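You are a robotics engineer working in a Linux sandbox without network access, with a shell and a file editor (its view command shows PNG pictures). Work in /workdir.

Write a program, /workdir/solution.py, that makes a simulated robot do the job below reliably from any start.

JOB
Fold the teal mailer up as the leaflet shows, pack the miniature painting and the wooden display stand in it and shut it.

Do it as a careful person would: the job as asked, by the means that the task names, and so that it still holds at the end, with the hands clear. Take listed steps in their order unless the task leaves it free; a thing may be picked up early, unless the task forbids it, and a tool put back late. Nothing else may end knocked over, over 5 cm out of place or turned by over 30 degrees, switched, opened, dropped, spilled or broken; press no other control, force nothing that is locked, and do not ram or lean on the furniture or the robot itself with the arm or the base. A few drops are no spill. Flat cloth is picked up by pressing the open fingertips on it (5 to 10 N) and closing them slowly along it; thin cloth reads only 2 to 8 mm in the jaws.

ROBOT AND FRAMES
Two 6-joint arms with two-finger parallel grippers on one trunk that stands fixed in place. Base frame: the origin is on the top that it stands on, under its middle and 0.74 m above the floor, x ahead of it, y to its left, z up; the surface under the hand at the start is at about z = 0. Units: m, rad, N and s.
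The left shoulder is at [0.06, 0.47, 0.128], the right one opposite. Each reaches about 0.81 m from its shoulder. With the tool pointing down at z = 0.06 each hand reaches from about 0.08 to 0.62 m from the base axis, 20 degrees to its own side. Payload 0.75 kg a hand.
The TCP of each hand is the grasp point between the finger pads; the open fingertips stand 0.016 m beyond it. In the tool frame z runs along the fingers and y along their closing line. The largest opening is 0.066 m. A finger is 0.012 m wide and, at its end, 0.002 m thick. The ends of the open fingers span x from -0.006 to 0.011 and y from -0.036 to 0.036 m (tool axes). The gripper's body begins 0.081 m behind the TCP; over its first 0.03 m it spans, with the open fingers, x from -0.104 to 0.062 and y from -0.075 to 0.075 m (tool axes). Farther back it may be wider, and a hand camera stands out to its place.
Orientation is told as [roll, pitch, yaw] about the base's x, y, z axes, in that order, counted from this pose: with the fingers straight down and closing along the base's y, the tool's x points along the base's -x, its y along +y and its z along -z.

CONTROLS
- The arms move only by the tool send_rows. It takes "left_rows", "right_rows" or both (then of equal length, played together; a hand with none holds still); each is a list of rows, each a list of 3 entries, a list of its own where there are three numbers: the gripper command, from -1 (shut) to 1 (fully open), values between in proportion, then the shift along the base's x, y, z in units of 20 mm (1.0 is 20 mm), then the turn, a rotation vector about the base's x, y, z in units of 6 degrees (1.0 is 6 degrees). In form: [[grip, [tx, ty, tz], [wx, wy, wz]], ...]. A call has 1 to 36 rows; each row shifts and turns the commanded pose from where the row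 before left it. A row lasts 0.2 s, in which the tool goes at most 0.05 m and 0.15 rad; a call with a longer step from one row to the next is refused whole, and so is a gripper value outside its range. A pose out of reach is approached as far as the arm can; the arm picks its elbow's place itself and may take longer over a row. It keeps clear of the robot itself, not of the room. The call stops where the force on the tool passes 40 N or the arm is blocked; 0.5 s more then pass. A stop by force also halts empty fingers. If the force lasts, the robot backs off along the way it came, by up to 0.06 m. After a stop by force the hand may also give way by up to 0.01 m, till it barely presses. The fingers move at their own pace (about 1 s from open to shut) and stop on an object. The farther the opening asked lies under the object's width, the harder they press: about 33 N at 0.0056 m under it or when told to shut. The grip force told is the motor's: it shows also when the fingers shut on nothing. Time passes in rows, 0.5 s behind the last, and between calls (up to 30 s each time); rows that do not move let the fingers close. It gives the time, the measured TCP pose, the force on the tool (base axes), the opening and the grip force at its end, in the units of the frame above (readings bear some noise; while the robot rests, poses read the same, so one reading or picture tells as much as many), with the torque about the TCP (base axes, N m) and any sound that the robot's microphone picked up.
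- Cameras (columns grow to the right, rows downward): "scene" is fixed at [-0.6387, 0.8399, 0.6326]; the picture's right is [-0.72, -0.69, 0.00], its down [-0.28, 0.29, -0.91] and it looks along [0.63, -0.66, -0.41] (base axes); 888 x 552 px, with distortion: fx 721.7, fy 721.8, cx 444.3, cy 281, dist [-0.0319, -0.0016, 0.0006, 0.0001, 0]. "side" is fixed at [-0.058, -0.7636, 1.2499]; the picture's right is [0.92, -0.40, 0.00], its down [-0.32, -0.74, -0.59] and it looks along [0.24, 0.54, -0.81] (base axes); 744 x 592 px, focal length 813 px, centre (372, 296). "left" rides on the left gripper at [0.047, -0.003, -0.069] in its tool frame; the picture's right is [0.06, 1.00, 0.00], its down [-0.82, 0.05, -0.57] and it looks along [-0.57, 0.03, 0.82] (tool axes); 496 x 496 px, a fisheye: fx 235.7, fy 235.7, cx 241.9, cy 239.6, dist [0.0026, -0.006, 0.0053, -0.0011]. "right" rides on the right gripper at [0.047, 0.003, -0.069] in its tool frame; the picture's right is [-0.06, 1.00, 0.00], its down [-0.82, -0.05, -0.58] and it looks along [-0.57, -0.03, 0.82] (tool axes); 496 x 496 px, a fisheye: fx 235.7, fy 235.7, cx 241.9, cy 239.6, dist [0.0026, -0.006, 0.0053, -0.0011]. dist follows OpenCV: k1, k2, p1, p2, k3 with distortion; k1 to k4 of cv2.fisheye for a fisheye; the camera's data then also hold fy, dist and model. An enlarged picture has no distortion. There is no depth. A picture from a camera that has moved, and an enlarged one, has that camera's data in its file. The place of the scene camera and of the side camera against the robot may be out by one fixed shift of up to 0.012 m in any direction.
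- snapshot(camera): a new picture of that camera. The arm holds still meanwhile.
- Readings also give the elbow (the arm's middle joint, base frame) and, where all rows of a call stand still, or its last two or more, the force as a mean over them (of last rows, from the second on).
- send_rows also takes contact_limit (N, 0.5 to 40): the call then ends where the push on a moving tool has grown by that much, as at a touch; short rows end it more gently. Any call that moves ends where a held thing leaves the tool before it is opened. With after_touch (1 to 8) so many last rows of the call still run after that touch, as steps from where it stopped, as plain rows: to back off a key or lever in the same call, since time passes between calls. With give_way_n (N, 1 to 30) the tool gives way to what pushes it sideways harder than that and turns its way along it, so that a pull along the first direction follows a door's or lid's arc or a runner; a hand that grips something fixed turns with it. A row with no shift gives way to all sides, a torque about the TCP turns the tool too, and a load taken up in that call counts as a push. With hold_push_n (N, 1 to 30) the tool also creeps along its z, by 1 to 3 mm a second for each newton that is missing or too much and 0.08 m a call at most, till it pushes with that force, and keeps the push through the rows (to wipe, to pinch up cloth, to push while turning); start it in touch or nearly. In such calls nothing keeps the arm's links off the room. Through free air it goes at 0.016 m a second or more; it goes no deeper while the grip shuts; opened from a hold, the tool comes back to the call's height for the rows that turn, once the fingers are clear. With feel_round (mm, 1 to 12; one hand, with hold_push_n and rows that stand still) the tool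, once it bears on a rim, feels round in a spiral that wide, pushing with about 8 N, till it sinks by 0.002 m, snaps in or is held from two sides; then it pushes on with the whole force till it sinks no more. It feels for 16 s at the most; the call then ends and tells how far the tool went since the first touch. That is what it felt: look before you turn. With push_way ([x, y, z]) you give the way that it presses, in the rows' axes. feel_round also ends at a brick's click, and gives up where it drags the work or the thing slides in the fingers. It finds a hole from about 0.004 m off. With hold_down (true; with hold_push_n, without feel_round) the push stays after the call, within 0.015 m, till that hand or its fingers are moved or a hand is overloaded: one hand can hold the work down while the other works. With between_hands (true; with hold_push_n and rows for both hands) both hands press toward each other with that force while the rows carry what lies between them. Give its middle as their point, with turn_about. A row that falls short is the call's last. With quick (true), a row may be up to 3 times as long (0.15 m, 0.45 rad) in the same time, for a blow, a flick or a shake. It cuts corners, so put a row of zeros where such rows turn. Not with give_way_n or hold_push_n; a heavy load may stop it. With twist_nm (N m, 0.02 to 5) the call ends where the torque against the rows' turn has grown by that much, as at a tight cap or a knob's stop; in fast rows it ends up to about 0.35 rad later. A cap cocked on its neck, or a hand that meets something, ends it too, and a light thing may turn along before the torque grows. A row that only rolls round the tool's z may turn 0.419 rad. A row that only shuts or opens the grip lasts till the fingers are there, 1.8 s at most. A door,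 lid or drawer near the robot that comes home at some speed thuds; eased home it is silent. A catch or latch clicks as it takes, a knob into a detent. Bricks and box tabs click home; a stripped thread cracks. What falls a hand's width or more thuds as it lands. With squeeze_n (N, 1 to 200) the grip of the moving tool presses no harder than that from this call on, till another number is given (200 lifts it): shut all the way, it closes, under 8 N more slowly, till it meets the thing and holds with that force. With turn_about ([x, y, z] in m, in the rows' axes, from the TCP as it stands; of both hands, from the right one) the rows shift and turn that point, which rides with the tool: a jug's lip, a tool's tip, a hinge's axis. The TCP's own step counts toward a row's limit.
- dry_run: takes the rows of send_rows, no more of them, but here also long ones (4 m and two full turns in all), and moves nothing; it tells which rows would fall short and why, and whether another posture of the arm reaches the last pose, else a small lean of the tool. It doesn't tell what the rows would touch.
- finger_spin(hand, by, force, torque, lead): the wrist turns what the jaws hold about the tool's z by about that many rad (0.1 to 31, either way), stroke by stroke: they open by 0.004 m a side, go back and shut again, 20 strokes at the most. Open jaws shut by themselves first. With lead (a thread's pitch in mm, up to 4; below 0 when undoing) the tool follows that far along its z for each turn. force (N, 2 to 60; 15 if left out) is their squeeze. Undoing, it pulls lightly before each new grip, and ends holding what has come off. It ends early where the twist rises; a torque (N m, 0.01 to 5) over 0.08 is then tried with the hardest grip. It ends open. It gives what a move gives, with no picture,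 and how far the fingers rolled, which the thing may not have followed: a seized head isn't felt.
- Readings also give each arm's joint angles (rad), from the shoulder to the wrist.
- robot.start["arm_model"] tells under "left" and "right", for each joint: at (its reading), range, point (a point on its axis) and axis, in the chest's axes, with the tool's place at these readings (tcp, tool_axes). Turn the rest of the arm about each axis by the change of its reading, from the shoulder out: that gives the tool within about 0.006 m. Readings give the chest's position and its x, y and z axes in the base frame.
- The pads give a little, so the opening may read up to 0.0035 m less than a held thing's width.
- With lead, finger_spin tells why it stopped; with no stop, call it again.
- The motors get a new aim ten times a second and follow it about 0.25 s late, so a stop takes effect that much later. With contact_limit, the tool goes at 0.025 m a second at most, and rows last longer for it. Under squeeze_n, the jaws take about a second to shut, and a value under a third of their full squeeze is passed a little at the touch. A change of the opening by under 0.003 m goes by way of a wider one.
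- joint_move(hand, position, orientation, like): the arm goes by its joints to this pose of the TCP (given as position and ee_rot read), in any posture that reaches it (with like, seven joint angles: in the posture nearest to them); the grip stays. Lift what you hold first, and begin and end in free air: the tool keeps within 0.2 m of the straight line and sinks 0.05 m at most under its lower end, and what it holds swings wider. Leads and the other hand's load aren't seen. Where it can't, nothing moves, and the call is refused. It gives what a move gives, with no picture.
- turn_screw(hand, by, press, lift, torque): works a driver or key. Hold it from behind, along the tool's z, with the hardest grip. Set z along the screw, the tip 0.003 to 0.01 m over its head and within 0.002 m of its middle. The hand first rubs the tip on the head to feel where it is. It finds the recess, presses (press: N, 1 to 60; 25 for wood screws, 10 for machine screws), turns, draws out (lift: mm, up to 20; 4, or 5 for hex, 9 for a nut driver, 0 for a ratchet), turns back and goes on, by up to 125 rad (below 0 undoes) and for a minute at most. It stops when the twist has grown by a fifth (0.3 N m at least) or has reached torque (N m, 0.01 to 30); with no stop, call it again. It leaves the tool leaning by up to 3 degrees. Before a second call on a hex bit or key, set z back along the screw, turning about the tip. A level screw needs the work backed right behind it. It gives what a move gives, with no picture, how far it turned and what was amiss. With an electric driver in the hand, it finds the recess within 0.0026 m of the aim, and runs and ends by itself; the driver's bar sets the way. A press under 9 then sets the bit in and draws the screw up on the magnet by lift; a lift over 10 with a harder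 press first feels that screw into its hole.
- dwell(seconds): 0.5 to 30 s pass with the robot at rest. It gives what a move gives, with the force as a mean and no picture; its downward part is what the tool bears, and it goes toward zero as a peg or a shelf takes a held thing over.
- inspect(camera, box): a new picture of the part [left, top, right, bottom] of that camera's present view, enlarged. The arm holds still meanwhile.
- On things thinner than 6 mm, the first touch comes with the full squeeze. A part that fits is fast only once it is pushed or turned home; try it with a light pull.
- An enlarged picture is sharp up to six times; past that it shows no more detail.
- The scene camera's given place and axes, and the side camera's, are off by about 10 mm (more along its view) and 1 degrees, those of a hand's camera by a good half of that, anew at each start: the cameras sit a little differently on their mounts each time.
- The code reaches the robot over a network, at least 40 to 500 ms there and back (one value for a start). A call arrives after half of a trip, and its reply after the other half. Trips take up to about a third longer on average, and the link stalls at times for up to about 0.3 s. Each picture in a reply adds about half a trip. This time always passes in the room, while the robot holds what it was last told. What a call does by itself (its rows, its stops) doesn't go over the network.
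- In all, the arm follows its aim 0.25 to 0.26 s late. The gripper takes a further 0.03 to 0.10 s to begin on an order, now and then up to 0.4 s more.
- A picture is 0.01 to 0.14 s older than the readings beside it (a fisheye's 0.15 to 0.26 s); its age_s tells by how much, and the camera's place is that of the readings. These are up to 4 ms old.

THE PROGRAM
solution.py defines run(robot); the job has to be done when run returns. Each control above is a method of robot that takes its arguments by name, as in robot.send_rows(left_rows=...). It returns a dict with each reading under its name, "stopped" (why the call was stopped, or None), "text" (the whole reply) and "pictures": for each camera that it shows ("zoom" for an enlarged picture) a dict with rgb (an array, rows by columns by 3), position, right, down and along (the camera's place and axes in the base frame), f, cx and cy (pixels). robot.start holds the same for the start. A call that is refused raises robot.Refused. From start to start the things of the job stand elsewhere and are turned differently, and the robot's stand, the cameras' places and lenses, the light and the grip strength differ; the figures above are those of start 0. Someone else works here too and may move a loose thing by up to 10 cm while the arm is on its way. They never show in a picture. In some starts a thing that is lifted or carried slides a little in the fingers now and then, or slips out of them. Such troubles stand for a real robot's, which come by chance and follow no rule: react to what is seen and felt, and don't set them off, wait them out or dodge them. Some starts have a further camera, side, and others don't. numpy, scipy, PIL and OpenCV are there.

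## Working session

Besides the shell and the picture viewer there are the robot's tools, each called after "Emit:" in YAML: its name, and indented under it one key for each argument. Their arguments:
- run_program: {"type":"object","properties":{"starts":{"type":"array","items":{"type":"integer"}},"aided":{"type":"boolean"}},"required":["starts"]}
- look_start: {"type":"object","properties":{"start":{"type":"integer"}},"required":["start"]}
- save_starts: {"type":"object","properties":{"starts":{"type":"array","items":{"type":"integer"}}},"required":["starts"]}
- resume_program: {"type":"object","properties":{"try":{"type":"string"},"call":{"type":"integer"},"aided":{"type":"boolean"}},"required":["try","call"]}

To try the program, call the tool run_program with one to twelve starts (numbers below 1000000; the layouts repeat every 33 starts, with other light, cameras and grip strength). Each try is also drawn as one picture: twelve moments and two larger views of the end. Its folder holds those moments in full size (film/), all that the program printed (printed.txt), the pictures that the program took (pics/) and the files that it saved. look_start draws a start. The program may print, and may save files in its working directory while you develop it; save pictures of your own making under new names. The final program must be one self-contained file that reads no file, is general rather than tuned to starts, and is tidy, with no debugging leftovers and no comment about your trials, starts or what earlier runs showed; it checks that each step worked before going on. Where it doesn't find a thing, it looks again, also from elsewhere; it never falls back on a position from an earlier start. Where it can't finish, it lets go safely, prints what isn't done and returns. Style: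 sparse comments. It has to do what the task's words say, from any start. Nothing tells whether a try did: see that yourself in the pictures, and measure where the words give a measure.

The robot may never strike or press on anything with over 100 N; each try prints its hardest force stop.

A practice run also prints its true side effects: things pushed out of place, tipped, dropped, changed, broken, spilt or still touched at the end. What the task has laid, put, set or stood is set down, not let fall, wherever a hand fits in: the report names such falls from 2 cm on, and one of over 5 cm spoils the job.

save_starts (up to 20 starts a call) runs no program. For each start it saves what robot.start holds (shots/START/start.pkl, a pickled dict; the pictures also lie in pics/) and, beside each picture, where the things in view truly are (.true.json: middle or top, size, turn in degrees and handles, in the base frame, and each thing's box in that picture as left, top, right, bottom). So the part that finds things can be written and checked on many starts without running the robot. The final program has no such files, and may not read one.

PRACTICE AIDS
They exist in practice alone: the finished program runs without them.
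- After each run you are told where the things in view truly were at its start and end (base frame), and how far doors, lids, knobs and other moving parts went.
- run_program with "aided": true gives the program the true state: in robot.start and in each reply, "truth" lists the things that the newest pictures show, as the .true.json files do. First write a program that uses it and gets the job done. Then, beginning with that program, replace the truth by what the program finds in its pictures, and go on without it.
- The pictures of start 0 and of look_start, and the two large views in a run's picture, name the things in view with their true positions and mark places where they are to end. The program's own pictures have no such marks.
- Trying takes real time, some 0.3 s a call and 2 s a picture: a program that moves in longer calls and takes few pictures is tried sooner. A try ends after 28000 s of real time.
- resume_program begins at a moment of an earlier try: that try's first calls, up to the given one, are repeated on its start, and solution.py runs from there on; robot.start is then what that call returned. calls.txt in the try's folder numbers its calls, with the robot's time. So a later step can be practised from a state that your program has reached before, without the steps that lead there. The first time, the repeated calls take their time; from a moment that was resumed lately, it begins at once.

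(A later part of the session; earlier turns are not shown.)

```bash
cd /workdir; ls; wc -l vis.py core.py job.py dev.py t30.py; cat core.py
```

```text
calfit.pkl
core.py
d1.py
d10.py
d10a.txt
d10b.txt
d11.py
d12.py
d13.py
d14.py
d15.py
d16.py
d2.py
d3.py
d4.py
d5.py
d6.py
d7.py
d8.py
d9.py
dev.py
dry.py
e1.py
e10.py
e2.py
e3.py
e4.py
e5.py
e6.py
e7.py
e8.py
e9.py
geo.py
id1.py
id2.py
job.py
job_old1.py
kin.py
last.sh
lay.py
lib0.py
lib1.py
low.pkl
mk.py
mk.sh
mont.py
pics
poses.pkl
rect.py
rect2.py
runs
shots
sil.py
sim.py
solution.py
start0
summ.py
t1.py
t10.py
t11.py
t12.py
t13.py
t14.py
t15.py
t16.py
t17.py
t18.py
t19.py
t2.py
t20.py
t21.py
t22.py
t23.py
t24.py
t25.py
t26.py
t27.py
t28.py
t29.py
t3.py
t30.py
t31.py
t4.py
t4b.py
t5.py
t6.py
t7.py
t8.py
t9.py
tips.py
trk.pkl
vis.py
  257 vis.py
  270 core.py
  496 job.py
   85 dev.py
   42 t30.py
 1150 total
from vis import *
from tips import *
import re
from collections import namedtuple
from scipy.optimize import least_squares

HANDS = {1: 'left', -1: 'right'}
JOINTS = [0, 1, 3, 4, 5, 6]
TIP = np.array([4, 0, 15.5])
TIP_CORNERS = np.array([(9, -1, 15.1), (-1.1, -1, 15.2), (9, 1, 15.1), (-1.1, 1, 15.2)])
STICTION = np.array([2.7, 3.7, 6.3, 1.8, 3, 1.5]) * 1e-3
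STIFFNESS = np.array([80, 280, 250, 80, 180, 40])
Goal = namedtuple('Goal', 'p R grip push', defaults=(None, (0, 0, 0)))


class Stuck(Exception):
    pass


def axes(z, x):
    z = unit(z)
    x = unit(np.array(x, float) - z * (z @ x))
    return np.array([x, np.cross(z, x), z]).T


def tool(lean, toward, roll, side=1):
    """Points lean degrees off straight down, toward an azimuth; roll 0 has the camera underneath; side mirrors."""
    return rz(side * toward) @ rv([0, -np.radians(lean), 0]) @ rz(side * roll) @ np.diag([-1., 1, -1])


def finger(R, way, width=66):
    """The tip of the finger that lies that way, in the tool's frame."""
    return np.array([0, np.sign(R[:, 1] @ way) * width / 2, 0])


class Arm:
    """Kinematics of the fingertips' middle; offset turns joint readings into true angles."""

    def __init__(self, start, side):
        self.side, self.name = side, HANDS[side]
        model = start['arm_model'][self.name]
        C, c = np.array(start['chest axes']).T, np.array(start['chest position'])
        self.zero, self.range = np.array(model['at'])[JOINTS], np.array(model['range'])[JOINTS]
        self.limits = self.range.T + [[0.07], [-0.07]]
        self.limits[0, [2, 4]] = 0.33, 0.14  # clear of the straight elbow and the straight wrist
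        self.points = 1000 * (np.array(model['point'])[JOINTS] @ C.T + c)
        self.axes = np.array([unit(C @ a) for a in np.array(model['axis'])[JOINTS]])
        self.skews = [np.cross(np.eye(3), a) for a in self.axes]
        self.tool = Rotation.from_matrix(C @ np.array(model['tool_axes']).T).as_matrix()
        self.tip = 1000 * (C @ model['tcp'] + c) + self.tool @ TIP
        self.offset, self.heading, self.grip = np.zeros(6), np.zeros(6), 1.
        self.read(start)
        self.halt()
        self.sent = self.fk(self.lead(self.q))
        p, R = self.told
        view = View(start['pictures'][self.name])
        self.mount = self.given_mount = ((view.p - p) @ R, R.T @ view.R)

    def read(self, reply):
        R = Rotation.from_euler('xyz', reply[self.name + '_ee_rot']).as_matrix() @ np.diag([-1., 1, -1])
        self.told = (1000 * np.array(reply[self.name + '_position']) + R @ TIP, R)
        self.q = self.ik(*self.told, np.array(reply[self.name + '_joint angles'])[JOINTS], False)
        self.width = 1000 * reply[self.name + '_gripper_width']
        self.force, self.moment = np.array(reply[self.name + '_force']), np.array(reply[self.name + '_moment'])

    def halt(self):
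        self.sent, self.aim = self.told, self.q.copy()
        self.drift, self.push, self.extra = np.zeros(6), np.zeros(3), np.zeros(3)

    def links(self, q):
        R, t, P, A = np.eye(3), np.zeros(3), np.zeros((6, 3)), np.zeros((6, 3))
        for j, (K, d) in enumerate(zip(self.skews, q - self.zero)):
            P[j], A[j] = R @ self.points[j] + t, R @ self.axes[j]
            R = R @ (np.eye(3) + np.sin(d) * K + (1 - np.cos(d)) * K @ K)
            t = P[j] - R @ self.points[j]
        return R @ self.tip + t, R @ self.tool, P, A

    def fk(self, q):
        return self.links(q)[:2]

    def ik(self, p, R, q, bounded=True, most=9):
        """Where a joint comes to its end or has turned by most, the tip keeps its place and the tool's direction gives."""
        q = np.array(q, float)
        low, high = self.limits + self.offset if bounded else (-9, 9)
        low, high = np.clip(low, q - most, q + most), np.clip(high, q - most, q + most)
        for _ in range(40):
            q = np.clip(q, low, high)
            a, Q, P, A = self.links(q)
            e, J = np.r_[p - a, 20 * lg(R @ Q.T)], np.c_[np.cross(A, a - P), 20 * A].T
            for _ in range(2):
                d = np.linalg.solve(J.T @ J + 0.01 * np.eye(6), J.T @ e)
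                J[:, (q <= low) & (d < 0) | (q >= high) & (d > 0)] = 0
            if np.abs(d).max() < 2e-5:
                break
            q += d * min(1, 0.4 / np.abs(d).max())
        return np.clip(q, low, high)

    def posture(self, p, R):
        d = p - self.points[0]
        q = self.ik(p, R, [self.axes[0, 2] * np.arctan2(d[1], d[0]), 0.2, 1.2, 0, 1.4, 0], False)
        if q[4] < 0:
            q[3:] = q[3] + np.pi, -q[4], q[5] + np.pi
        return self.ik(p, R, (q + np.pi) % (2 * np.pi) - np.pi)

    def reaches(self, p, R, q):
        a, A = self.fk(q)
        return np.linalg.norm(a - p) < 3 and np.linalg.norm(lg(A @ R.T)) < 0.3

    @property
    def pose(self):
        return self.fk(self.q + self.offset)

    @property
    def goal(self):
        return self.fk(self.aim + self.offset)

    def camera(self, q=None):
        p, R = self.fk((self.q if q is None else q) + self.offset)
        return p + R @ self.mount[0], R @ self.mount[1]

    def plan(self, way, step, swing):
        """Joint angles, grip and push, row by row: along straight lines, or with swing by the joints."""
        q, grip, push, out = self.aim + self.offset, self.grip, self.push, []
        for goal in way:
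            p1, R1, grip1, push1 = Goal(*goal)
            p0, R0 = self.fk(q)
            w, grip1 = lg(R1 @ R0.T), grip if grip1 is None else grip1
            n = max(np.linalg.norm(p1 - p0) / step, np.linalg.norm(w) / 0.12, np.linalg.norm(push1 - push) / 6, 1e-3)
            if swing:
                q0, q1 = q, self.posture(p1, R1)
                n = max(n, np.abs(q1 - q0).max() / 0.25)
                path = [self.fk(q0 + (q1 - q0) * s) for s in np.linspace(0, 1, 13)]
                for (a, A), (b, B) in zip(path, path[1:]):
                    n = max(n, 12 * np.linalg.norm(b - a) / 42, 12 * np.linalg.norm(lg(B @ A.T)) / 0.13)
            for s in np.linspace(0, 1, int(np.ceil(n)) + 1)[1:]:
                for _ in range(20):
                    last, q = q, q0 + (q1 - q0) * s if swing else self.ik(p0 + (p1 - p0) * s, rv(w * s) @ R0, q, most=0.26)
                    out.append((q - self.offset, grip + (grip1 - grip) * s, push + (push1 - push) * s))
                    if np.abs(q - last).max() < 0.255:
                        break
            grip, push = out[-1][1:]
            if not self.reaches(p1, R1, q):
                raise Stuck(f'the {self.name} hand does not reach {p1.round()}')
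        return out

    def lead(self, q):
        """The angles to ask for so that the soft joints come to rest at q despite weight, friction and the push."""
        tip, _, P, A = self.links(q)
        load = np.zeros(6)
        for j, masses in ((1, [(1, P[2]), (0.6, P[4]), (0.5, tip)]), (2, [(0.6, P[4]), (0.5, tip)])):
            load[j] = sum(m * np.cross(UP, c - P[j]) @ A[j] for m, c in masses) / 1000
        give = np.cross(A, tip - P) @ self.push / 1000 / STIFFNESS
        return q - 0.023 * load + give + self.heading * (STICTION + [0, 0.0134 * abs(load[1]), 0, 0, 0, 0])

    def learn(self, most):
        (p, R), (a, A) = self.told, self.fk(self.aim)
        if np.linalg.norm(p - a) < most:
            self.drift += np.r_[p - a, 0.5 * lg(R @ A.T)]

    def row(self, q, grip, push):
        self.heading = np.clip(self.heading + (q - self.aim) / 0.002, -1, 1)
        self.aim, self.grip, self.push = q, grip, push
        (p0, R0), (p1, R1) = self.sent, self.fk(self.lead(q))
        p1, R1 = p1 + self.extra - self.drift[:3], rv(-self.drift[3:]) @ R1
        d, w = p1 - R1 @ TIP - p0 + R0 @ TIP, lg(R1 @ R0.T)
        k = min(1, 49 / (np.linalg.norm(d) + 1e-9), 0.148 / (np.linalg.norm(w) + 1e-9))
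        R1 = rv(k * w) @ R0
        self.sent = (p0 + k * d + (R1 - R0) @ TIP, R1)
        return [float(np.clip(grip, -1, 1)), (k * d / 20).tolist(), (np.degrees(k * w) / 6).tolist()]


class Bench:
    def __init__(self, robot):
        self.robot = robot
        self.arms = {side: Arm(robot.start, side) for side in HANDS}
        self.centre, self.yaw, self.angles = np.zeros(3), 0., {}
        self.said, self.carrying = '', False

    def take(self, reply):
        for arm in self.arms.values():
            if arm.name + '_position' in reply:
                arm.read(reply)
        return reply

    def move(self, ways, step=35, swing=False, free=False, keep=False, **limits):
        """ways: side -> poses. free: the hands end in the air, so what they lack there is sag."""
        plans = {s: self.arms[s].plan(way if isinstance(way, list) else [way], step, swing) for s, way in ways.items()}
        n = max(map(len, plans.values()))
        for s in () if keep else plans:
            self.arms[s].extra = np.zeros(3)
        i = 0
        while i < n:
            rows = {HANDS[s] + '_rows': [self.arms[s].row(*plan[min(k, len(plan) - 1)]) for k in range(i, min(i + 36, n))]
                    for s, plan in plans.items()}
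            reply = self.take(self.robot.send_rows(**rows, **limits))
            self.said = reply['text']
            brushed = not self.carrying and re.search(r'in row (\d+).*held thing left', reply['stopped'] or '')
            i += int(brushed[1]) if brushed else 36
            if reply['stopped'] or 'out of reach' in self.said:
                for s in plans:
                    self.arms[s].halt()
                if not brushed:
                    return False
        for s in plans if free else ():
            self.arms[s].learn(np.inf if swing else 8)
        return True

    def settle(self, goals, tries=3, within=1.2):
        """Adds to the commands what the loaded hands still lack; the next move begins without it again."""
        for _ in range(tries):
            lack = {s: self.arms[s].goal[0] - self.arms[s].pose[0] for s in goals}
            if max(map(np.linalg.norm, lack.values())) < within:
                break
            for s, d in lack.items():
                self.arms[s].extra += d * min(1, 8 / np.linalg.norm(d))
            if not self.move(goals, keep=True):
                return False
        return True

    def at(self, p, R, shift=(0, 0, 0), grip=None, push=(0, 0, 0)):
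        """The hand's pose that puts the point shift of the tool at p, with R, both in the mailer's frame."""
        M = rz(self.yaw)
        return Goal(self.centre + M @ (np.array(p, float) - R @ shift), M @ R, grip, M @ push)

    def local(self, p, R):
        M = rz(self.yaw)
        return (p - self.centre) @ M, M.T @ R

    def snap(self, camera, wait=True):
        if wait:
            self.take(self.robot.dwell(seconds=0.5))
        return View(self.robot.snapshot(camera=camera)['pictures'][camera])

    def calibrate(self):
        """Finds the joints' offsets, the hand cameras' mounts and the blank's place from views of the blank."""
        shots, corners, x = [], {}, np.zeros(27)
        centre, yaw = self.centre.copy(), self.yaw
        scale = np.r_[30, 30, 10, np.tile(np.r_[np.radians([1, 1, 1, 3, 3, 3]), 6, 3, 6, np.radians([0.7] * 3)], 2)]

        def misfit(x):
            y = x * scale
            self.centre, self.yaw = centre + [*y[:2], 0], yaw + y[2]
            for arm, z in zip(self.arms.values(), y[3:].reshape(2, 12)):
                arm.offset = z[:6]
                arm.mount = (arm.given_mount[0] + z[6:9], rv(z[9:]) @ arm.given_mount[1])
            out = [x]
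            for arm, q, _, found, weight in shots:
                p, R = self.local(*arm.camera(q))
                out.append(weight @ np.r_[found['p'] - p, lg(found['R'] @ R.T)])
            for arm, (view, px) in corners.items():
                tips = TIP_CORNERS * [1, 33, 1] - TIP
                out.append((view.project((tips - arm.mount[0]) @ arm.mount[1]) - px).ravel() / 0.6)
            return np.concatenate(out)
        for k, (u, v, z, lean, turn) in enumerate([(110, 150, 130, (0, -0.2), 20), (40, 170, 50, (0.1, -0.7), 70),
                                                   (130, 130, 70, (0.3, -0.3), -40), (40, 130, 40, (-0.2, 0), 0),
                                                   (80, 130, 60, (0.3, -0.4), 110)]):
            self.move({s: self.at((u, s * v, z), axes((lean[0], s * lean[1], -1), (-cs(turn), -s * sn(turn), 0)))
                       for s in HANDS}, swing=True, free=True)
            for s, arm in self.arms.items():
                view = self.snap(arm.name, s > 0)
                found = fit(view, *self.local(*arm.camera())[::-1], {}, {}, 10, 4, (30, 24, 16, 10, 6, 4, 3)[min(2 * k, 2):])
                if found['matched'] > max(60, 0.6 * found['shown']):
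                    cov = found['cov'] + np.diag(np.r_[[0.4] * 3, np.radians([0.12] * 3)] ** 2)
                    shots.append((arm, arm.q, view, found, np.linalg.cholesky(np.linalg.inv(cov)).T))
                views = [shot[2] for shot in shots if shot[0] is arm]
                if len(views) > 3:
                    corners[arm] = (view, tip_corners(views))
            x = least_squares(misfit, x, loss='soft_l1', f_scale=2).x
            self.cal = misfit(x)
        return len(shots)
```

```bash
cd /workdir; cat job.py
```

```text
from core import *
import copy

U, V = np.eye(3)[:2]
KEPT = 0.57
WORKPLACE, WORK_YAW = np.array([240., 14, 0]), -4
Item = namedtuple('Item', 'name length width v')
PAINTING, STAND = Item('painting', 80, 55, 35), Item('display stand', 70, 40, -35)
PLAIN = [(0, 12, 0)]
SLANTED = [(turn, lean, tilt) for tilt in (0, 8, -8) for turn in (0, 26, -26) for lean in (-12, 28, -28)]


def above(goal, far):
    return goal._replace(p=goal.p + far * UP)


def grasp_at(place, half, turn, lean, tilt):
    R = rz(place[2] + half + turn) @ rv(U * np.radians(tilt)) @ tool(lean, 0, 180)
    return Goal(np.array([*place[:2], 2.8 + 6 * abs(sn(lean)) + 30 * abs(sn(tilt))]), R, 1)


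def outline(item, place, margin=0):
    grid = np.linspace(-1, 1, 7)
    X = np.array([(a, b) for a in grid for b in grid]) * (np.array([item.length, item.width]) / 2 + margin)
    return X @ rz(place[2])[:2, :2].T + place[:2]


def back_off(goal, far, grip=None):
    return Goal(goal.p - far * goal.R[:, 2], goal.R, goal.grip if grip is None else grip)


class Job(Bench):
    def go(self, ways, **how):
        if not self.move(ways, **how):
            raise Stuck('a hand was stopped on its way')

    def wait(self, seconds):
        self.take(self.robot.dwell(seconds=seconds))

    def park(self, *sides):
        self.go({s: Goal(np.array([165., s * 255, 290]), tool(43, -68, 0, s), 1) for s in sides}, swing=True, free=True)

    def survey_pose(self, s):
        return Goal(np.array([370., 360, 250]) if s > 0 else np.array([190., -330, 250]), tool(0, -90, 0, s), 1)

    def shifted(self, goal, *by):
        return goal._replace(p=goal.p + rz(self.yaw) @ by)

    def approach(self, goals, far=70, near=8, via=(0, 0, 0)):
        self.go({s: self.shifted(back_off(g, far), *via) for s, g in goals.items()}, swing=True, free=True)
        self.go({s: back_off(g, near) for s, g in goals.items()}, step=20, free=True)

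    def leave(self, *sides, far=70, via=(0, 0, 0)):
        here = {s: Goal(*self.arms[s].goal) for s in sides}
        self.go({s: [g, self.shifted(back_off(g, far), *via)] for s, g in here.items()}, step=20)

    def press(self, goals, force):
        """Feels at what height the fingers bear and pushes down from there, well short of the robot's force stop."""
        self.go({s: [g, g._replace(push=-min(force, 12) * UP)] for s, g in goals.items()}, step=4)
        goals = {s: g._replace(p=g.p + UP * (self.arms[s].pose[0] - g.p)[2], push=-force * UP) for s, g in goals.items()}
        self.go(goals)
        over = {s: self.arms[s].force[2] - 27 for s in goals if self.arms[s].force[2] > 30}
        if over:
            self.go({s: goals[s]._replace(push=(f - force) * UP) for s, f in over.items()})

    def hold(self, places, force=22, **way):
        """Presses the base down with shut fingers; places: side -> (u, v, R)."""
        goals = {s: self.at((u, v, 3 + 5.5 * abs(R[2, 0]) + 2.5 * abs(R[2, 1])), R, grip=-1) for s, (u, v, R) in places.items()}
        self.approach(goals, **way)
        self.press(goals, force)

    def on(self, name, angles, u, v, R, force=0, width=0, off=0):
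        """The goal that has a fingertip push on the outer face of a panel."""
        Q, t = fold({**self.angles, **angles})[name][:2]
        n = Q[:, 2]
        off += 5.5 * abs(n @ R[:, 0]) + (0 if width else 2.5 * abs(n @ R[:, 1]))
        return self.at(Q @ (u, v, -off) + t, R, finger(R, -n, width), width / 33 - 1, force * n)

    def pry_wing(self):
        """Lifts the flat left wing between one fingertip at its cut edge and the other on the lid behind its crease."""
        arm, width, pivot = self.arms[1], 58, np.array([205, 91, 3.5])

        def goal(tilt, push=0, out=0, grip=None):
            R = axes(V * sn(tilt) - UP * cs(tilt), -U)
            p = pivot + out * V + UP * max(0, -width * sn(tilt) - 3)
            return self.at(p, R, finger(R, -V, width), grip, -push * UP)
        self.approach({1: goal(-5.5, 0, 7, width / 33 - 1)}, 50, 5)
        idle = arm.moment
        self.go({1: [goal(-5.5, 0, 7), goal(-5.5, 6, 7)]}, step=3)
        pivot[2] += (arm.pose[0] - arm.goal[0])[2]
        self.go({1: [goal(-5.5, 0, 7), goal(-5.5, 1)]}, step=3)
        self.go({1: goal(-5, 20)})
        for tilt in np.arange(-4.4, 1, 0.6):
            self.go({1: goal(tilt, 21)})
            if (arm.moment - idle) @ rz(self.yaw) @ U < -0.35:
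                break
        self.go({1: goal(tilt, 21, grip=45 / 33 - 1)}, squeeze_n=13)
        width = arm.width + 3
        self.go({1: [goal(a, 21) for a in np.linspace(tilt + 3, 43, 8)]}, step=3)
        self.wait(2)
        free = goal(43, grip=1)
        self.go({1: [free] * 3}, squeeze_n=200)
        self.go({1: Goal(free.p + 50 * UP, goal(20).R)}, step=12)
        self.angles['wing', 1] = 22

    def swing_lid(self, held, seconds):
        """Takes the left wing between the fingers and swings the lid and the back wall up by it."""
        wing, start = ('wing', 1), self.angles.get('back', 0)

        def goal(back, flap, r, force=0):
            R = rv([0, np.radians(6 - 0.47 * back), 0]) @ tool(46 + back / 6.5, -112 - back / 8, 90)
            return self.on(wing, {'back': back, wing: flap}, 205, 97 + r, R, force, 24 + back / 8)
        self.approach({1: goal(start, 10, 62)}, near=0)
        self.go({1: [goal(start, 18, 42), goal(start, 30, 28, 1)]
                 + [goal(a, 36, 25, 2 + a / 60) for a in np.linspace(start + 5, held + 2, 8)]}, step=8)
        self.wait(seconds)
        self.angles['back'] = end = KEPT * held - 5
        self.go({1: [goal(a, 20, 30) for a in np.linspace(held, end, 4)] + [goal(end, 10, 70)]}, step=12)
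        self.leave(1)

    def lift_lid(self):
        u = np.clip(140 - self.centre[0], -25, 5)
        self.hold({-1: (u, 0, tool(8, 90, 0))}, 17)
        self.swing_lid(74 - u / 2, 4)
        self.leave(-1)
        self.park(1, -1)

    def drag(self, centre, yaw):
        places = {s: (0, s * 88, tool(10, -90, 90, s)) for s in HANDS}
        self.hold(places, 6)
        heights = {s: self.arms[s].goal[0][2] for s in HANDS}
        stages = int(max(np.linalg.norm(centre - self.centre), 1.5 * abs(yaw - self.yaw)) / 15) + 2
        for *self.centre, self.yaw in np.linspace([*self.centre, self.yaw], [*centre, yaw], stages)[1:]:
            for s in HANDS:
                heights[s] += np.clip((self.arms[s].force[2] - 10) / 8, -0.5, 3)
            self.go({s: self.at((u, v, heights[s]), R, push=-6 * UP) for s, (u, v, R) in places.items()}, step=6)
        self.centre = np.array(centre)
        self.leave(1, -1)
        self.park(1, -1)

    def fold_back_wall(self, held=132):
        way = dict(far=12, via=(0, -25, 45))
        self.hold({-1: (-54, -50 - 0.6 * self.centre[1], tool(47, 19 - self.yaw, -96))}, 25, **way)
        self.swing_lid(held, 8)
        self.leave(-1, **way)
        self.park(1, -1)

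    def raise_front_wall(self, held=54):
        """The right hand rocks the blank up by its back wall, so that the left one can take the front wall by its edge."""
        def wall(rock, a, grip=-1):
            (p, R), Q = self.local(*self.along('front', {'front': a}, -104, 66, (cs(35), -sn(35), 0), V, 0)[:2]), rv(V * np.radians(rock))
            return self.at(66.5 * U + Q @ (p - 66.5 * U), Q @ R, grip=grip)

        def back(a):
            return self.at((66.5 + 46 * cs(a), -45, 4.5 + 46 * sn(a)), tool(10, 90, 0), grip=-1)
        rock, start = 24, self.angles.get('front', 0) + 6
        self.approach({-1: back(self.angles['back'])})
        self.go({-1: back(max(0, self.angles['back'] - rock - 3))}, step=5)
        self.approach({1: wall(rock, start, 1)}, 60, 0)
        self.go({1: wall(rock, start)})
        self.leave(-1)
        self.go({1: [wall(rock * (1 - k), start + (held - start) * k ** 0.7) for k in np.linspace(0, 1, 7)]}, step=8)
        self.wait(2)
        self.go({1: [wall(0, 42), wall(0, 42, 0.3), wall(0, 42, 0.3)]})
        self.leave(1, far=50)
        self.angles['front'] = 25
        self.park(1, -1)

    def fold_front_wall(self, held=151):
        self.hold({-1: (24, -30, tool(17, 80, 105))})

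        def goal(a, force, r=54):
            k = np.clip((a - 90) / 60, 0, 1)
            return self.on('front', {'front': a}, -66.5 - r, 68, tool(50 - 20 * k, -45 - 15 * k, 8 - 12 * k), force)
        start = self.angles['front']
        self.approach({1: goal(7, 0, 85)}, 50, 0)
        self.go({1: [goal(8, 0, 58)] + [goal(a, min(9, 2 + (a - start) / 8)) for a in np.linspace(start, 133, 10)]}, step=7)
        self.go({1: [goal(a, 9 + (a - 133) * 0.7) for a in np.linspace(133, held, 4)]}, step=4)
        self.settle({1: goal(held, 20)})
        self.wait(8)
        self.angles['front'] = KEPT * held
        self.go({1: [goal(a, max(0, (a - KEPT * held) / 5)) for a in np.linspace(held, KEPT * held - 10, 5)]}, step=10)
        self.leave(1, -1)
        self.park(1, -1)

    def fold_ears(self, s, held=134):
        self.hold({-s: (-5, -10 * s, tool(16, 90, 90, s))}, 20)
        for name, end, poses in ((('backear', s), 1, [(53, -103, 5), (54, -78, 20)]), (('frontear', s), -1, [(41, -90, 5), (40, -100, 5)])):
            def goal(a, force, off=0):
                R = tool(*np.add(poses[0], np.subtract(poses[1], poses[0]) * max(a, 0) / 140), s)
                return self.on(name, {name: a}, end * 102, s * 155, R, force, off=off)
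            start = self.angles.get(name, 0)
            self.approach({s: goal(start, 0, 12)}, near=0)
            self.go({s: [goal(a, min(2.5, (a - start) / 15)) for a in np.linspace(start, held, 10)]}, step=9)
            self.settle({s: goal(held, 2.5)})
            self.wait(6)
            self.angles[name] = KEPT * held
            self.go({s: [goal(a, 0) for a in np.linspace(held, KEPT * held - 15, 4)]}, step=12)
            self.leave(s, far=80)
        self.leave(-s)
        self.park(1, -1)

    def let_go(self, s, grip=0.1, far=75):
        p, R = self.arms[s].goal
        self.go({s: [Goal(p, R, grip)] * 3 + [back_off(Goal(p, R), far)]}, step=20)

    def across(self, name, angles, u, v, R, grip, push=0):
        """The goal that has the fingertips on both faces of a panel, with the tool as near to R as that allows."""
        Q, t = fold({**self.angles, **angles})[name][:2]
        n = Q[:, 2]
        R = axes(R[:, 2] - n * (n @ R[:, 2]), R[:, 0] - n * (n @ R[:, 0]))
        return self.at(Q @ (u, v, HALF) + t, R, grip=grip, push=-push * UP)

    def raise_side(self, s):
        """The far hand tilts the blank by its front wall, so that the near one gets a finger under the side flap."""
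        def wall(a, grip, push=0):
            return self.across('front', {'front': a}, -112, -35 * s, tool(14, 90, 0, s), grip, push)

        def flap(a, r, z=0):
            R = tool(46, -90 + a / 9, 90, s)
            return self.at((-25, s * (108.3 + r * cs(a)), r * sn(a) + z), R, finger(R, s * V, 40), 40 / 33 - 1)
        front = self.angles['front']
        self.go({-s: back_off(wall(front, 0), 50), s: flap(0, 148, 50)}, swing=True, free=True)
        self.go({-s: wall(front, 0), s: flap(0, 148, 5)}, step=20, free=True)
        self.go({-s: wall(front, -1)})
        self.go({-s: self.shifted(wall(front, -1), 0, 0, 28)}, step=10)
        self.go({s: flap(0, 119, 5)}, step=10)
        self.go({-s: [wall(front, -1), wall(88, -1, 18)]}, step=8)
        self.go({s: [flap(a, 116) for a in np.linspace(15, 88, 6)]}, step=9)
        self.wait(4)
        self.go({s: [flap(70, 116), flap(45, 116), flap(33, 116), flap(28, 160)]}, step=14)
        self.let_go(-s)
        self.angles.update({'front': 86, ('outer', s): 44})
        self.park(1, -1)

    def straddle(self, s, outer, top, inner, r, lean, force=0, gap=0, off=0):
        """One fingertip on the inner wall's outer face, r from its crease, and the other outside the outer wall."""
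        Q, t = fold({('outer', s): outer, ('top', s): top, ('inner', s): inner})['inner', s][:2]
        p, R = Q @ (0, s * (178 + r), -off - 1) + t, rv([0, -0.22, 0]) @ tool(lean, -90, -90, s)
        width = np.clip((110 + gap + 58 * cs(outer) - s * p[1]) / cs(lean), 0, 62)
        return self.at(p, R, finger(R, -s * V, width + 4 * (top + inner < 85)), width / 33 - 1, force * Q[:, 2])

    def hold_front(self, side):
        """Takes the front wall between the fingers, upright, and presses the box down by it."""
        def wall(a, grip):
            return self.across('front', {'front': a}, -112, 62 * side, tool(36, -90, 0, side), grip)
        self.approach({side: wall(self.angles['front'], 0)}, 60, 0)
        self.go({side: wall(self.angles['front'], -1)})
        self.press({side: wall(88, -1)}, 20)

    def hold_lid(self, side):
        """Takes the lid by its side and presses the box down by it; gives the goal that stands the back wall upright."""
        def lid(a, grip=-1):
            bend = self.angles.get('lid', 0) + (a - back) / 4
            return self.along('lid', {'back': a, 'lid': bend}, 165, 82 * side, (-cs(72), -side * sn(72), 0), -U, grip)
        back = self.angles['back']
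        self.approach({side: lid(back, 0.2)}, 85, 0)
        self.go({side: lid(back)})
        self.go({side: lid(max(back, 76))}, step=6)
        self.press({side: lid(max(back, 76))}, 12)
        return self.shifted(lid(89), 0, 0, (self.arms[side].goal[0] - lid(max(back, 76)).p)[2])._replace(push=-16 * UP)

    def roll_side(self, s):
        """Rolls the top and the inner wall over the ears."""
        def roll(*way):
            self.go({s: [self.straddle(s, *w) for w in way]}, step=6)

        def push(a):
            R = rv([0, -0.22, 0]) @ tool(21, -90, -90, s)
            return self.at((0, s * (111 + 63 * cs(a)), 63 * sn(a) - 4 - (a - outer) / 6), R, finger(R, s * V, 52), 52 / 33 - 1)
        outer, top, inner = (self.angles.get((name, s), 0) for name in ('outer', 'top', 'inner'))
        upright = self.hold_front(-s) if self.angles.get(('outer', -s), 0) > 80 else self.hold_lid(-s)
        if top + inner < 60:
            self.approach({s: self.straddle(s, outer - 4, top, inner, 58, 16, 0, 60, 22)}, 10, 0, (0, 20 * s, 0))
            roll((outer, top, inner, 56, 16, 1, 60, 4), (60, top + 3, inner + 3, 52, 16, 2, 60, 2), (78, top + 5, inner + 5, 46, 16, 2, 60),
                 (89, top + 10, 9, 40, 16, 3, 60))
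        else:
            self.approach({s: push(outer - 6)}, 50, 0)
            self.go({s: [push(a) for a in np.linspace(outer, 90, 5)]}, step=6)
        if upright:
            self.go({-s: upright}, step=5)
        if top + inner < 60:
            roll((90, max(36, top + 15), 13, 38, 16, 4, 20))
            roll((90, 60, 12, 37, 16, 3, 4))
        roll((90, 85, 12, 35, 13, 3))
        roll((90, 104, 12, 34, 8, 3))
        self.wait(4)
        roll((90, 102, 30, 38, 3, 3), (90, 100, 45, 46, 0, 2))
        roll((90, 99, 58, 54, 0, 2))
        self.lock_side(s)
        self.let_go(-s, far=85)
        self.park(1, -1)

    def lock_side(self, s):
        """Pinches the inner wall's foot over the slots and eases off, so that its tabs drop in."""
        def pinch(width, z=14, down=0):
            R = rv([0, -0.22, 0]) @ tool(0, -90, -90, s)
            return self.at((0, s * (110 - max(width, 10) / 2), z), R, grip=width / 33 - 1, push=-down * UP)
        self.go({s: [pinch(w) for w in (26, 22, 18, 14, 10, 5, 0, 0, 0)]})
        self.go({s: [pinch(6.5)] * 3 + [pinch(6.5, 13, 20)] * 3})
        self.go({s: [pinch(7.5, 13, 10), pinch(9.6, 13), pinch(9.6, 13), pinch(13), pinch(13)]})
        self.let_go(s, -0.1, 80)

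    def along(self, name, angles, u, v, way, camera, grip):
        """The goal that takes a panel with the tool in its plane; way and camera are given on the flat blank."""
        Q, t = fold({**self.angles, **angles})[name][:2]
        return self.at(Q @ (u, v, HALF) + t, Q @ axes(way, camera), grip=grip)

    def bend_wings(self, held=94, lean=50):
        """Both hands turn a wing each, so that their twists on the lid cancel."""
        def goals(share, grip, end=held):
            return {s: self.along(('wing', s), {('wing', s): start[s] + (end - start[s]) * share}, 208, s * 120,
                                  (-cs(lean), -s * sn(lean), 0), -U, grip) for s in HANDS}

        def turn(shares):
            self.go({s: [goals(k, -1)[s] for k in shares] for s in HANDS}, step=8)
        start = {s: self.angles.get(('wing', s), 0) for s in HANDS}
        self.approach(goals(0, 0.3), 75, 0)
        self.go(goals(0, -1))
        turn(np.linspace(0, 1, 9))
        self.wait(3)
        turn(np.linspace(1, 0.55, 4))
        self.go({s: [Goal(*self.arms[s].goal, 0.3)] * 3 for s in HANDS})
        self.leave(1, -1)
        self.angles.update({('wing', s): KEPT * held for s in HANDS})
        self.park(1, -1)

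    def pinch_wing(self, s, lean=68):
        """One finger sweeps the wing round while the other passes behind the lid; then the jaws crease it."""
        Q, t = fold(self.angles)['lid'][:2]

        def goals(*way):
            return [self.at(Q @ (208, s * v, width / 2 - 3) + t, Q @ axes((-cs(lean), -s * sn(lean), 0), -U), grip=width / 33 - 1)
                    for v, width in way]
        self.hold_front(-s)
        self.approach({s: goals((140, 37))[0]}, 40, 0)
        self.go({s: goals((120, 37), (98, 43), (78, 37), (68, 28), (66, 18))}, step=7)
        self.go({s: goals(*[(66, 9)] * 6, *[(66, w) for w in (20, 32, 44, 56, 66, 66, 66)])})
        self.go({s: goals((165, 66))}, step=15)
        self.angles['wing', s] = 92
        self.let_go(-s)
        self.park(1, -1)

    def bend_tuck(self, held=105, lean=32):
        def goal(a, grip=-1):
            return self.along('tuck', {'tuck': a}, 281, -66, (-cs(lean), sn(lean), 0), -U, grip)
        start = self.angles.get('tuck', 0)
        self.hold_front(1)
        self.approach({-1: goal(start, 0.3)}, 65, 0)
        self.go({-1: goal(start)})
        self.go({-1: [goal(a) for a in np.linspace(start, held, 9)]}, step=8)
        self.wait(2)
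        self.go({-1: [goal(a) for a in np.linspace(held, 0.54 * held, 4)]}, step=8)
        self.angles['tuck'] = 0.54 * held
        self.let_go(-1, 0.3)
        self.let_go(1)
        self.park(1, -1)

    def corner(self, lid, tuck, r, pitch, gap=0, off=0, force=0):
        """One fingertip on the tuck, r from its crease, and the other over the lid."""
        placed = fold({**self.angles, 'lid': lid, 'tuck': tuck})
        (Q, t), (L, l) = placed['tuck'][:2], placed['lid'][:2]
        p, R = Q @ (259.1 + r, 10, -off - 1) + t, rv([0, -np.radians(pitch), 0]) @ tool(25, -90, 0, -1)
        across = R[:, 1] * np.sign(R[0, 1])
        width = np.clip(((p - l) @ L[:, 2] + 1 + gap) / max(0.05, -across @ L[:, 2]), 0, 66)
        return self.at(p, R, finger(R, -U, width), width / 33 - 1, force * Q[:, 2])

    def shut_lid(self):
        """The right hand takes the corner of lid and tuck and steers it in, with the box backed by the left."""
        def steer(*way):
            self.go({-1: [self.corner(*w) for w in way]}, step=6)
        stop = self.at((76.5, 58, 42), tool(65, -132, 20), grip=-1)
        self.approach({1: stop}, 60, 0, (10, 0, 0))
        tuck = self.angles['tuck']
        self.approach({-1: self.corner(0, tuck, 42, -20, 12, 8)}, 50, 0)
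        steer((0, tuck, 42, -20, 10), (6, 80, 42, -20, 6, 0, 2))
        self.angles['back'] = 89
        steer((12, 98, 42, -18, 3, 0, 3), (25, 106, 42, -10, 1, 0, 4))
        steer((40, 108, 42, 3, 0, 0, 4), (55, 110, 41, 17, 0, 0, 4))
        steer((66, 110, 40, 26, 0, 0, 4))
        steer((73, 108, 36, 26, 0, 0, 4))
        steer((79, 104, 22, 18, 0, 0, 3))
        steer((85, 97, 8, 7, 0, 2, 1))
        self.let_go(-1, 1)
        self.leave(1)
        self.angles.update(lid=80, tuck=95)
        self.park(1, -1)

    def press_lid(self):
        def goal(z, push=0):
            return self.at((-44, 0, z), tool(20, -90, 0), grip=-1, push=-push * UP)
        self.approach({1: goal(66 + 115 * cs(self.angles['lid']))}, 50, 12)
        self.go({1: [goal(72, 3), goal(68, 6)]}, step=4)
        self.go({1: goal(67, 10)})
        self.wait(5)
        self.go({1: goal(80)}, step=4)
        self.leave(1)
        self.park(1)

    def reachable(self, s, grasp):
        arm = copy.deepcopy(self.arms[s])
        grasp = grasp._replace(p=grasp.p + 5 * unit((arm.points[0] - grasp.p) * [1, 1, 0]))
        try:
            rows = [arm.row(*r) for r in arm.plan([above(grasp, 70)], 50, True)]
            rows += [arm.row(*r) for r in arm.plan([grasp], 35, False)]
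            return 'fall short' not in self.robot.dry_run(**{arm.name + '_rows': rows})['text']
        except (Stuck, self.robot.Refused):
            return False

    def choose_grasp(self, s, place, slants=PLAIN):
        """The first of the slants that the arm can take there, with the long side of the hand away from the mailer."""
        for slant in slants:
            grasps = [grasp_at(place, half, *slant) for half in (0, 180)]
            for grasp in sorted(grasps, key=lambda g: g.R[1, 0] * s + 0.2 * abs(self.arms[s].posture(g.p, g.R)[5])):
                if self.reachable(s, grasp):
                    return grasp

    def pick(self, item, s, slants):
        """Gives the hand's goal at the grasp."""
        arm, place = self.arms[s], self.places[item]
        grasp = self.choose_grasp(s, place, slants)
        if not grasp:
            raise Stuck(f'no grasp reaches the {item.name}')
        for height in (110, 70):
            self.go({s: above(grasp, height)}, swing=True, free=True)
            now = self.spot(item, s, place)
            if now is None or np.linalg.norm((now - place)[:2]) > 25:
                raise Stuck(f'the {item.name} is no longer where it was')
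            grasp = Goal(grasp.p + [*(now - place)[:2], 0], rz((now[2] - place[2] + 90) % 180 - 90) @ grasp.R, 1)
            place = now
        self.go({s: above(grasp, 24)}, step=20, free=True)
        self.move({s: grasp}, step=8)
        self.move({s: Goal(*arm.goal, -1)})
        if abs(arm.width + 1.5 - item.width) > 5:
            raise Stuck(f'the fingers missed the {item.name}')
        self.carrying = True
        grasp = Goal(*arm.pose)
        self.go({s: above(grasp, 28)}, step=10)
        return grasp

    def put(self, item, s, goal):
        self.go({s: above(goal, 14)}, step=15, free=True)
        if self.arms[s].width < item.width - 8:
            raise Stuck(f'the {item.name} slipped out')
        self.go({s: [goal, goal._replace(push=-3 * UP)]}, step=4)
        self.carrying = False
        self.go({s: [goal._replace(grip=min(1, (item.width + 14) / 33 - 1))] * 4})
        self.go({s: above(goal, 95)}, step=25)

    def set_aside(self, item, s):
        """Carries the item, low over the table, to a free place from which the plain grasp can take it."""
        start = self.places[item]
        spots = [np.array([x, s * y, a]) for x in range(40, 420, 30) for y in range(250, 470, 30) for a in (0, 45, 90, 135)]
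        spots = [p for p in spots if not self.in_the_way(item, p, 25) and self.clear(item, start, p)
                 and 205 < np.hypot(*(p[:2] - self.arms[s].points[0, :2])) < 400]
        spots.sort(key=lambda p: np.hypot(*(p - start)[:2]) + 0.3 * abs((p[2] - start[2] + 90) % 180 - 90))
        first = self.choose_grasp(s, start, PLAIN + SLANTED)
        for spot in spots[:25] if first else ():
            turn = rz((spot[2] - start[2] + 90) % 180 - 90)
            if self.choose_grasp(s, spot) and self.reachable(s, Goal(np.array([*spot[:2], first.p[2]]), turn @ first.R)):
                break
        else:
            raise Stuck(f'there is no free place for the {item.name}')
        grasp = self.pick(item, s, PLAIN + SLANTED)
        goal = Goal(np.array([*spot[:2], grasp.p[2]]), turn @ grasp.R)
        self.go({s: above(goal, 28)}, step=20)
        self.put(item, s, goal)
        self.park(s)

    def in_the_way(self, item, place, margin=10):
        """Whether the item lies where the blank will slide or the hands will work."""
        X = outline(item, place, margin)
        for *centre, yaw in np.linspace([*self.centre[:2], self.yaw], [*WORKPLACE[:2], WORK_YAW], 6)[1:]:
            u, v = ((X - centre) @ rz(yaw)[:2, :2]).T
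            if ((abs(u) < 62) & (abs(v) < 243) | (abs(u) < 125) & (abs(v) < 168)).any():
                return True
        return ((abs(u + 25) < 25) & (abs(v) < 298) | (abs(u + 170) < 70) & (abs(v - 25) < 160)).any()

    def clear(self, item, start, end):
        """Whether the way is clear of the other things and the place also of the flat blank."""
        X = (outline(item, end, 20) - self.centre[:2]) @ rz(self.yaw)[:2, :2]
        others = [outline(i, p) for i, p in self.places.items() if i is not item] + self.others
        return not any(inside(P[3], X).any() for P in PANELS.values()) and \
            all(np.linalg.norm(o - end[:2], axis=1).min() > 70 for o in others)

    def pack(self, item, s):
        def over(v, z):
            return self.at((0, v, z), tool(12, 0, 180))
        grasp = self.pick(item, s, PLAIN)
        stage = over(s * 300, 45)
        self.go({s: Goal(stage.p, grasp.R)}, step=30)
        self.go({s: stage}, swing=True, free=True)
        self.go({s: [over(s * 190, 45), over(s * 160, 95), over(item.v, 95)]}, step=25, free=True)
        self.put(item, s, over(item.v, grasp.p[2] + 3))
        self.go({s: over(s * 220, 130)})
        self.park(s)
```

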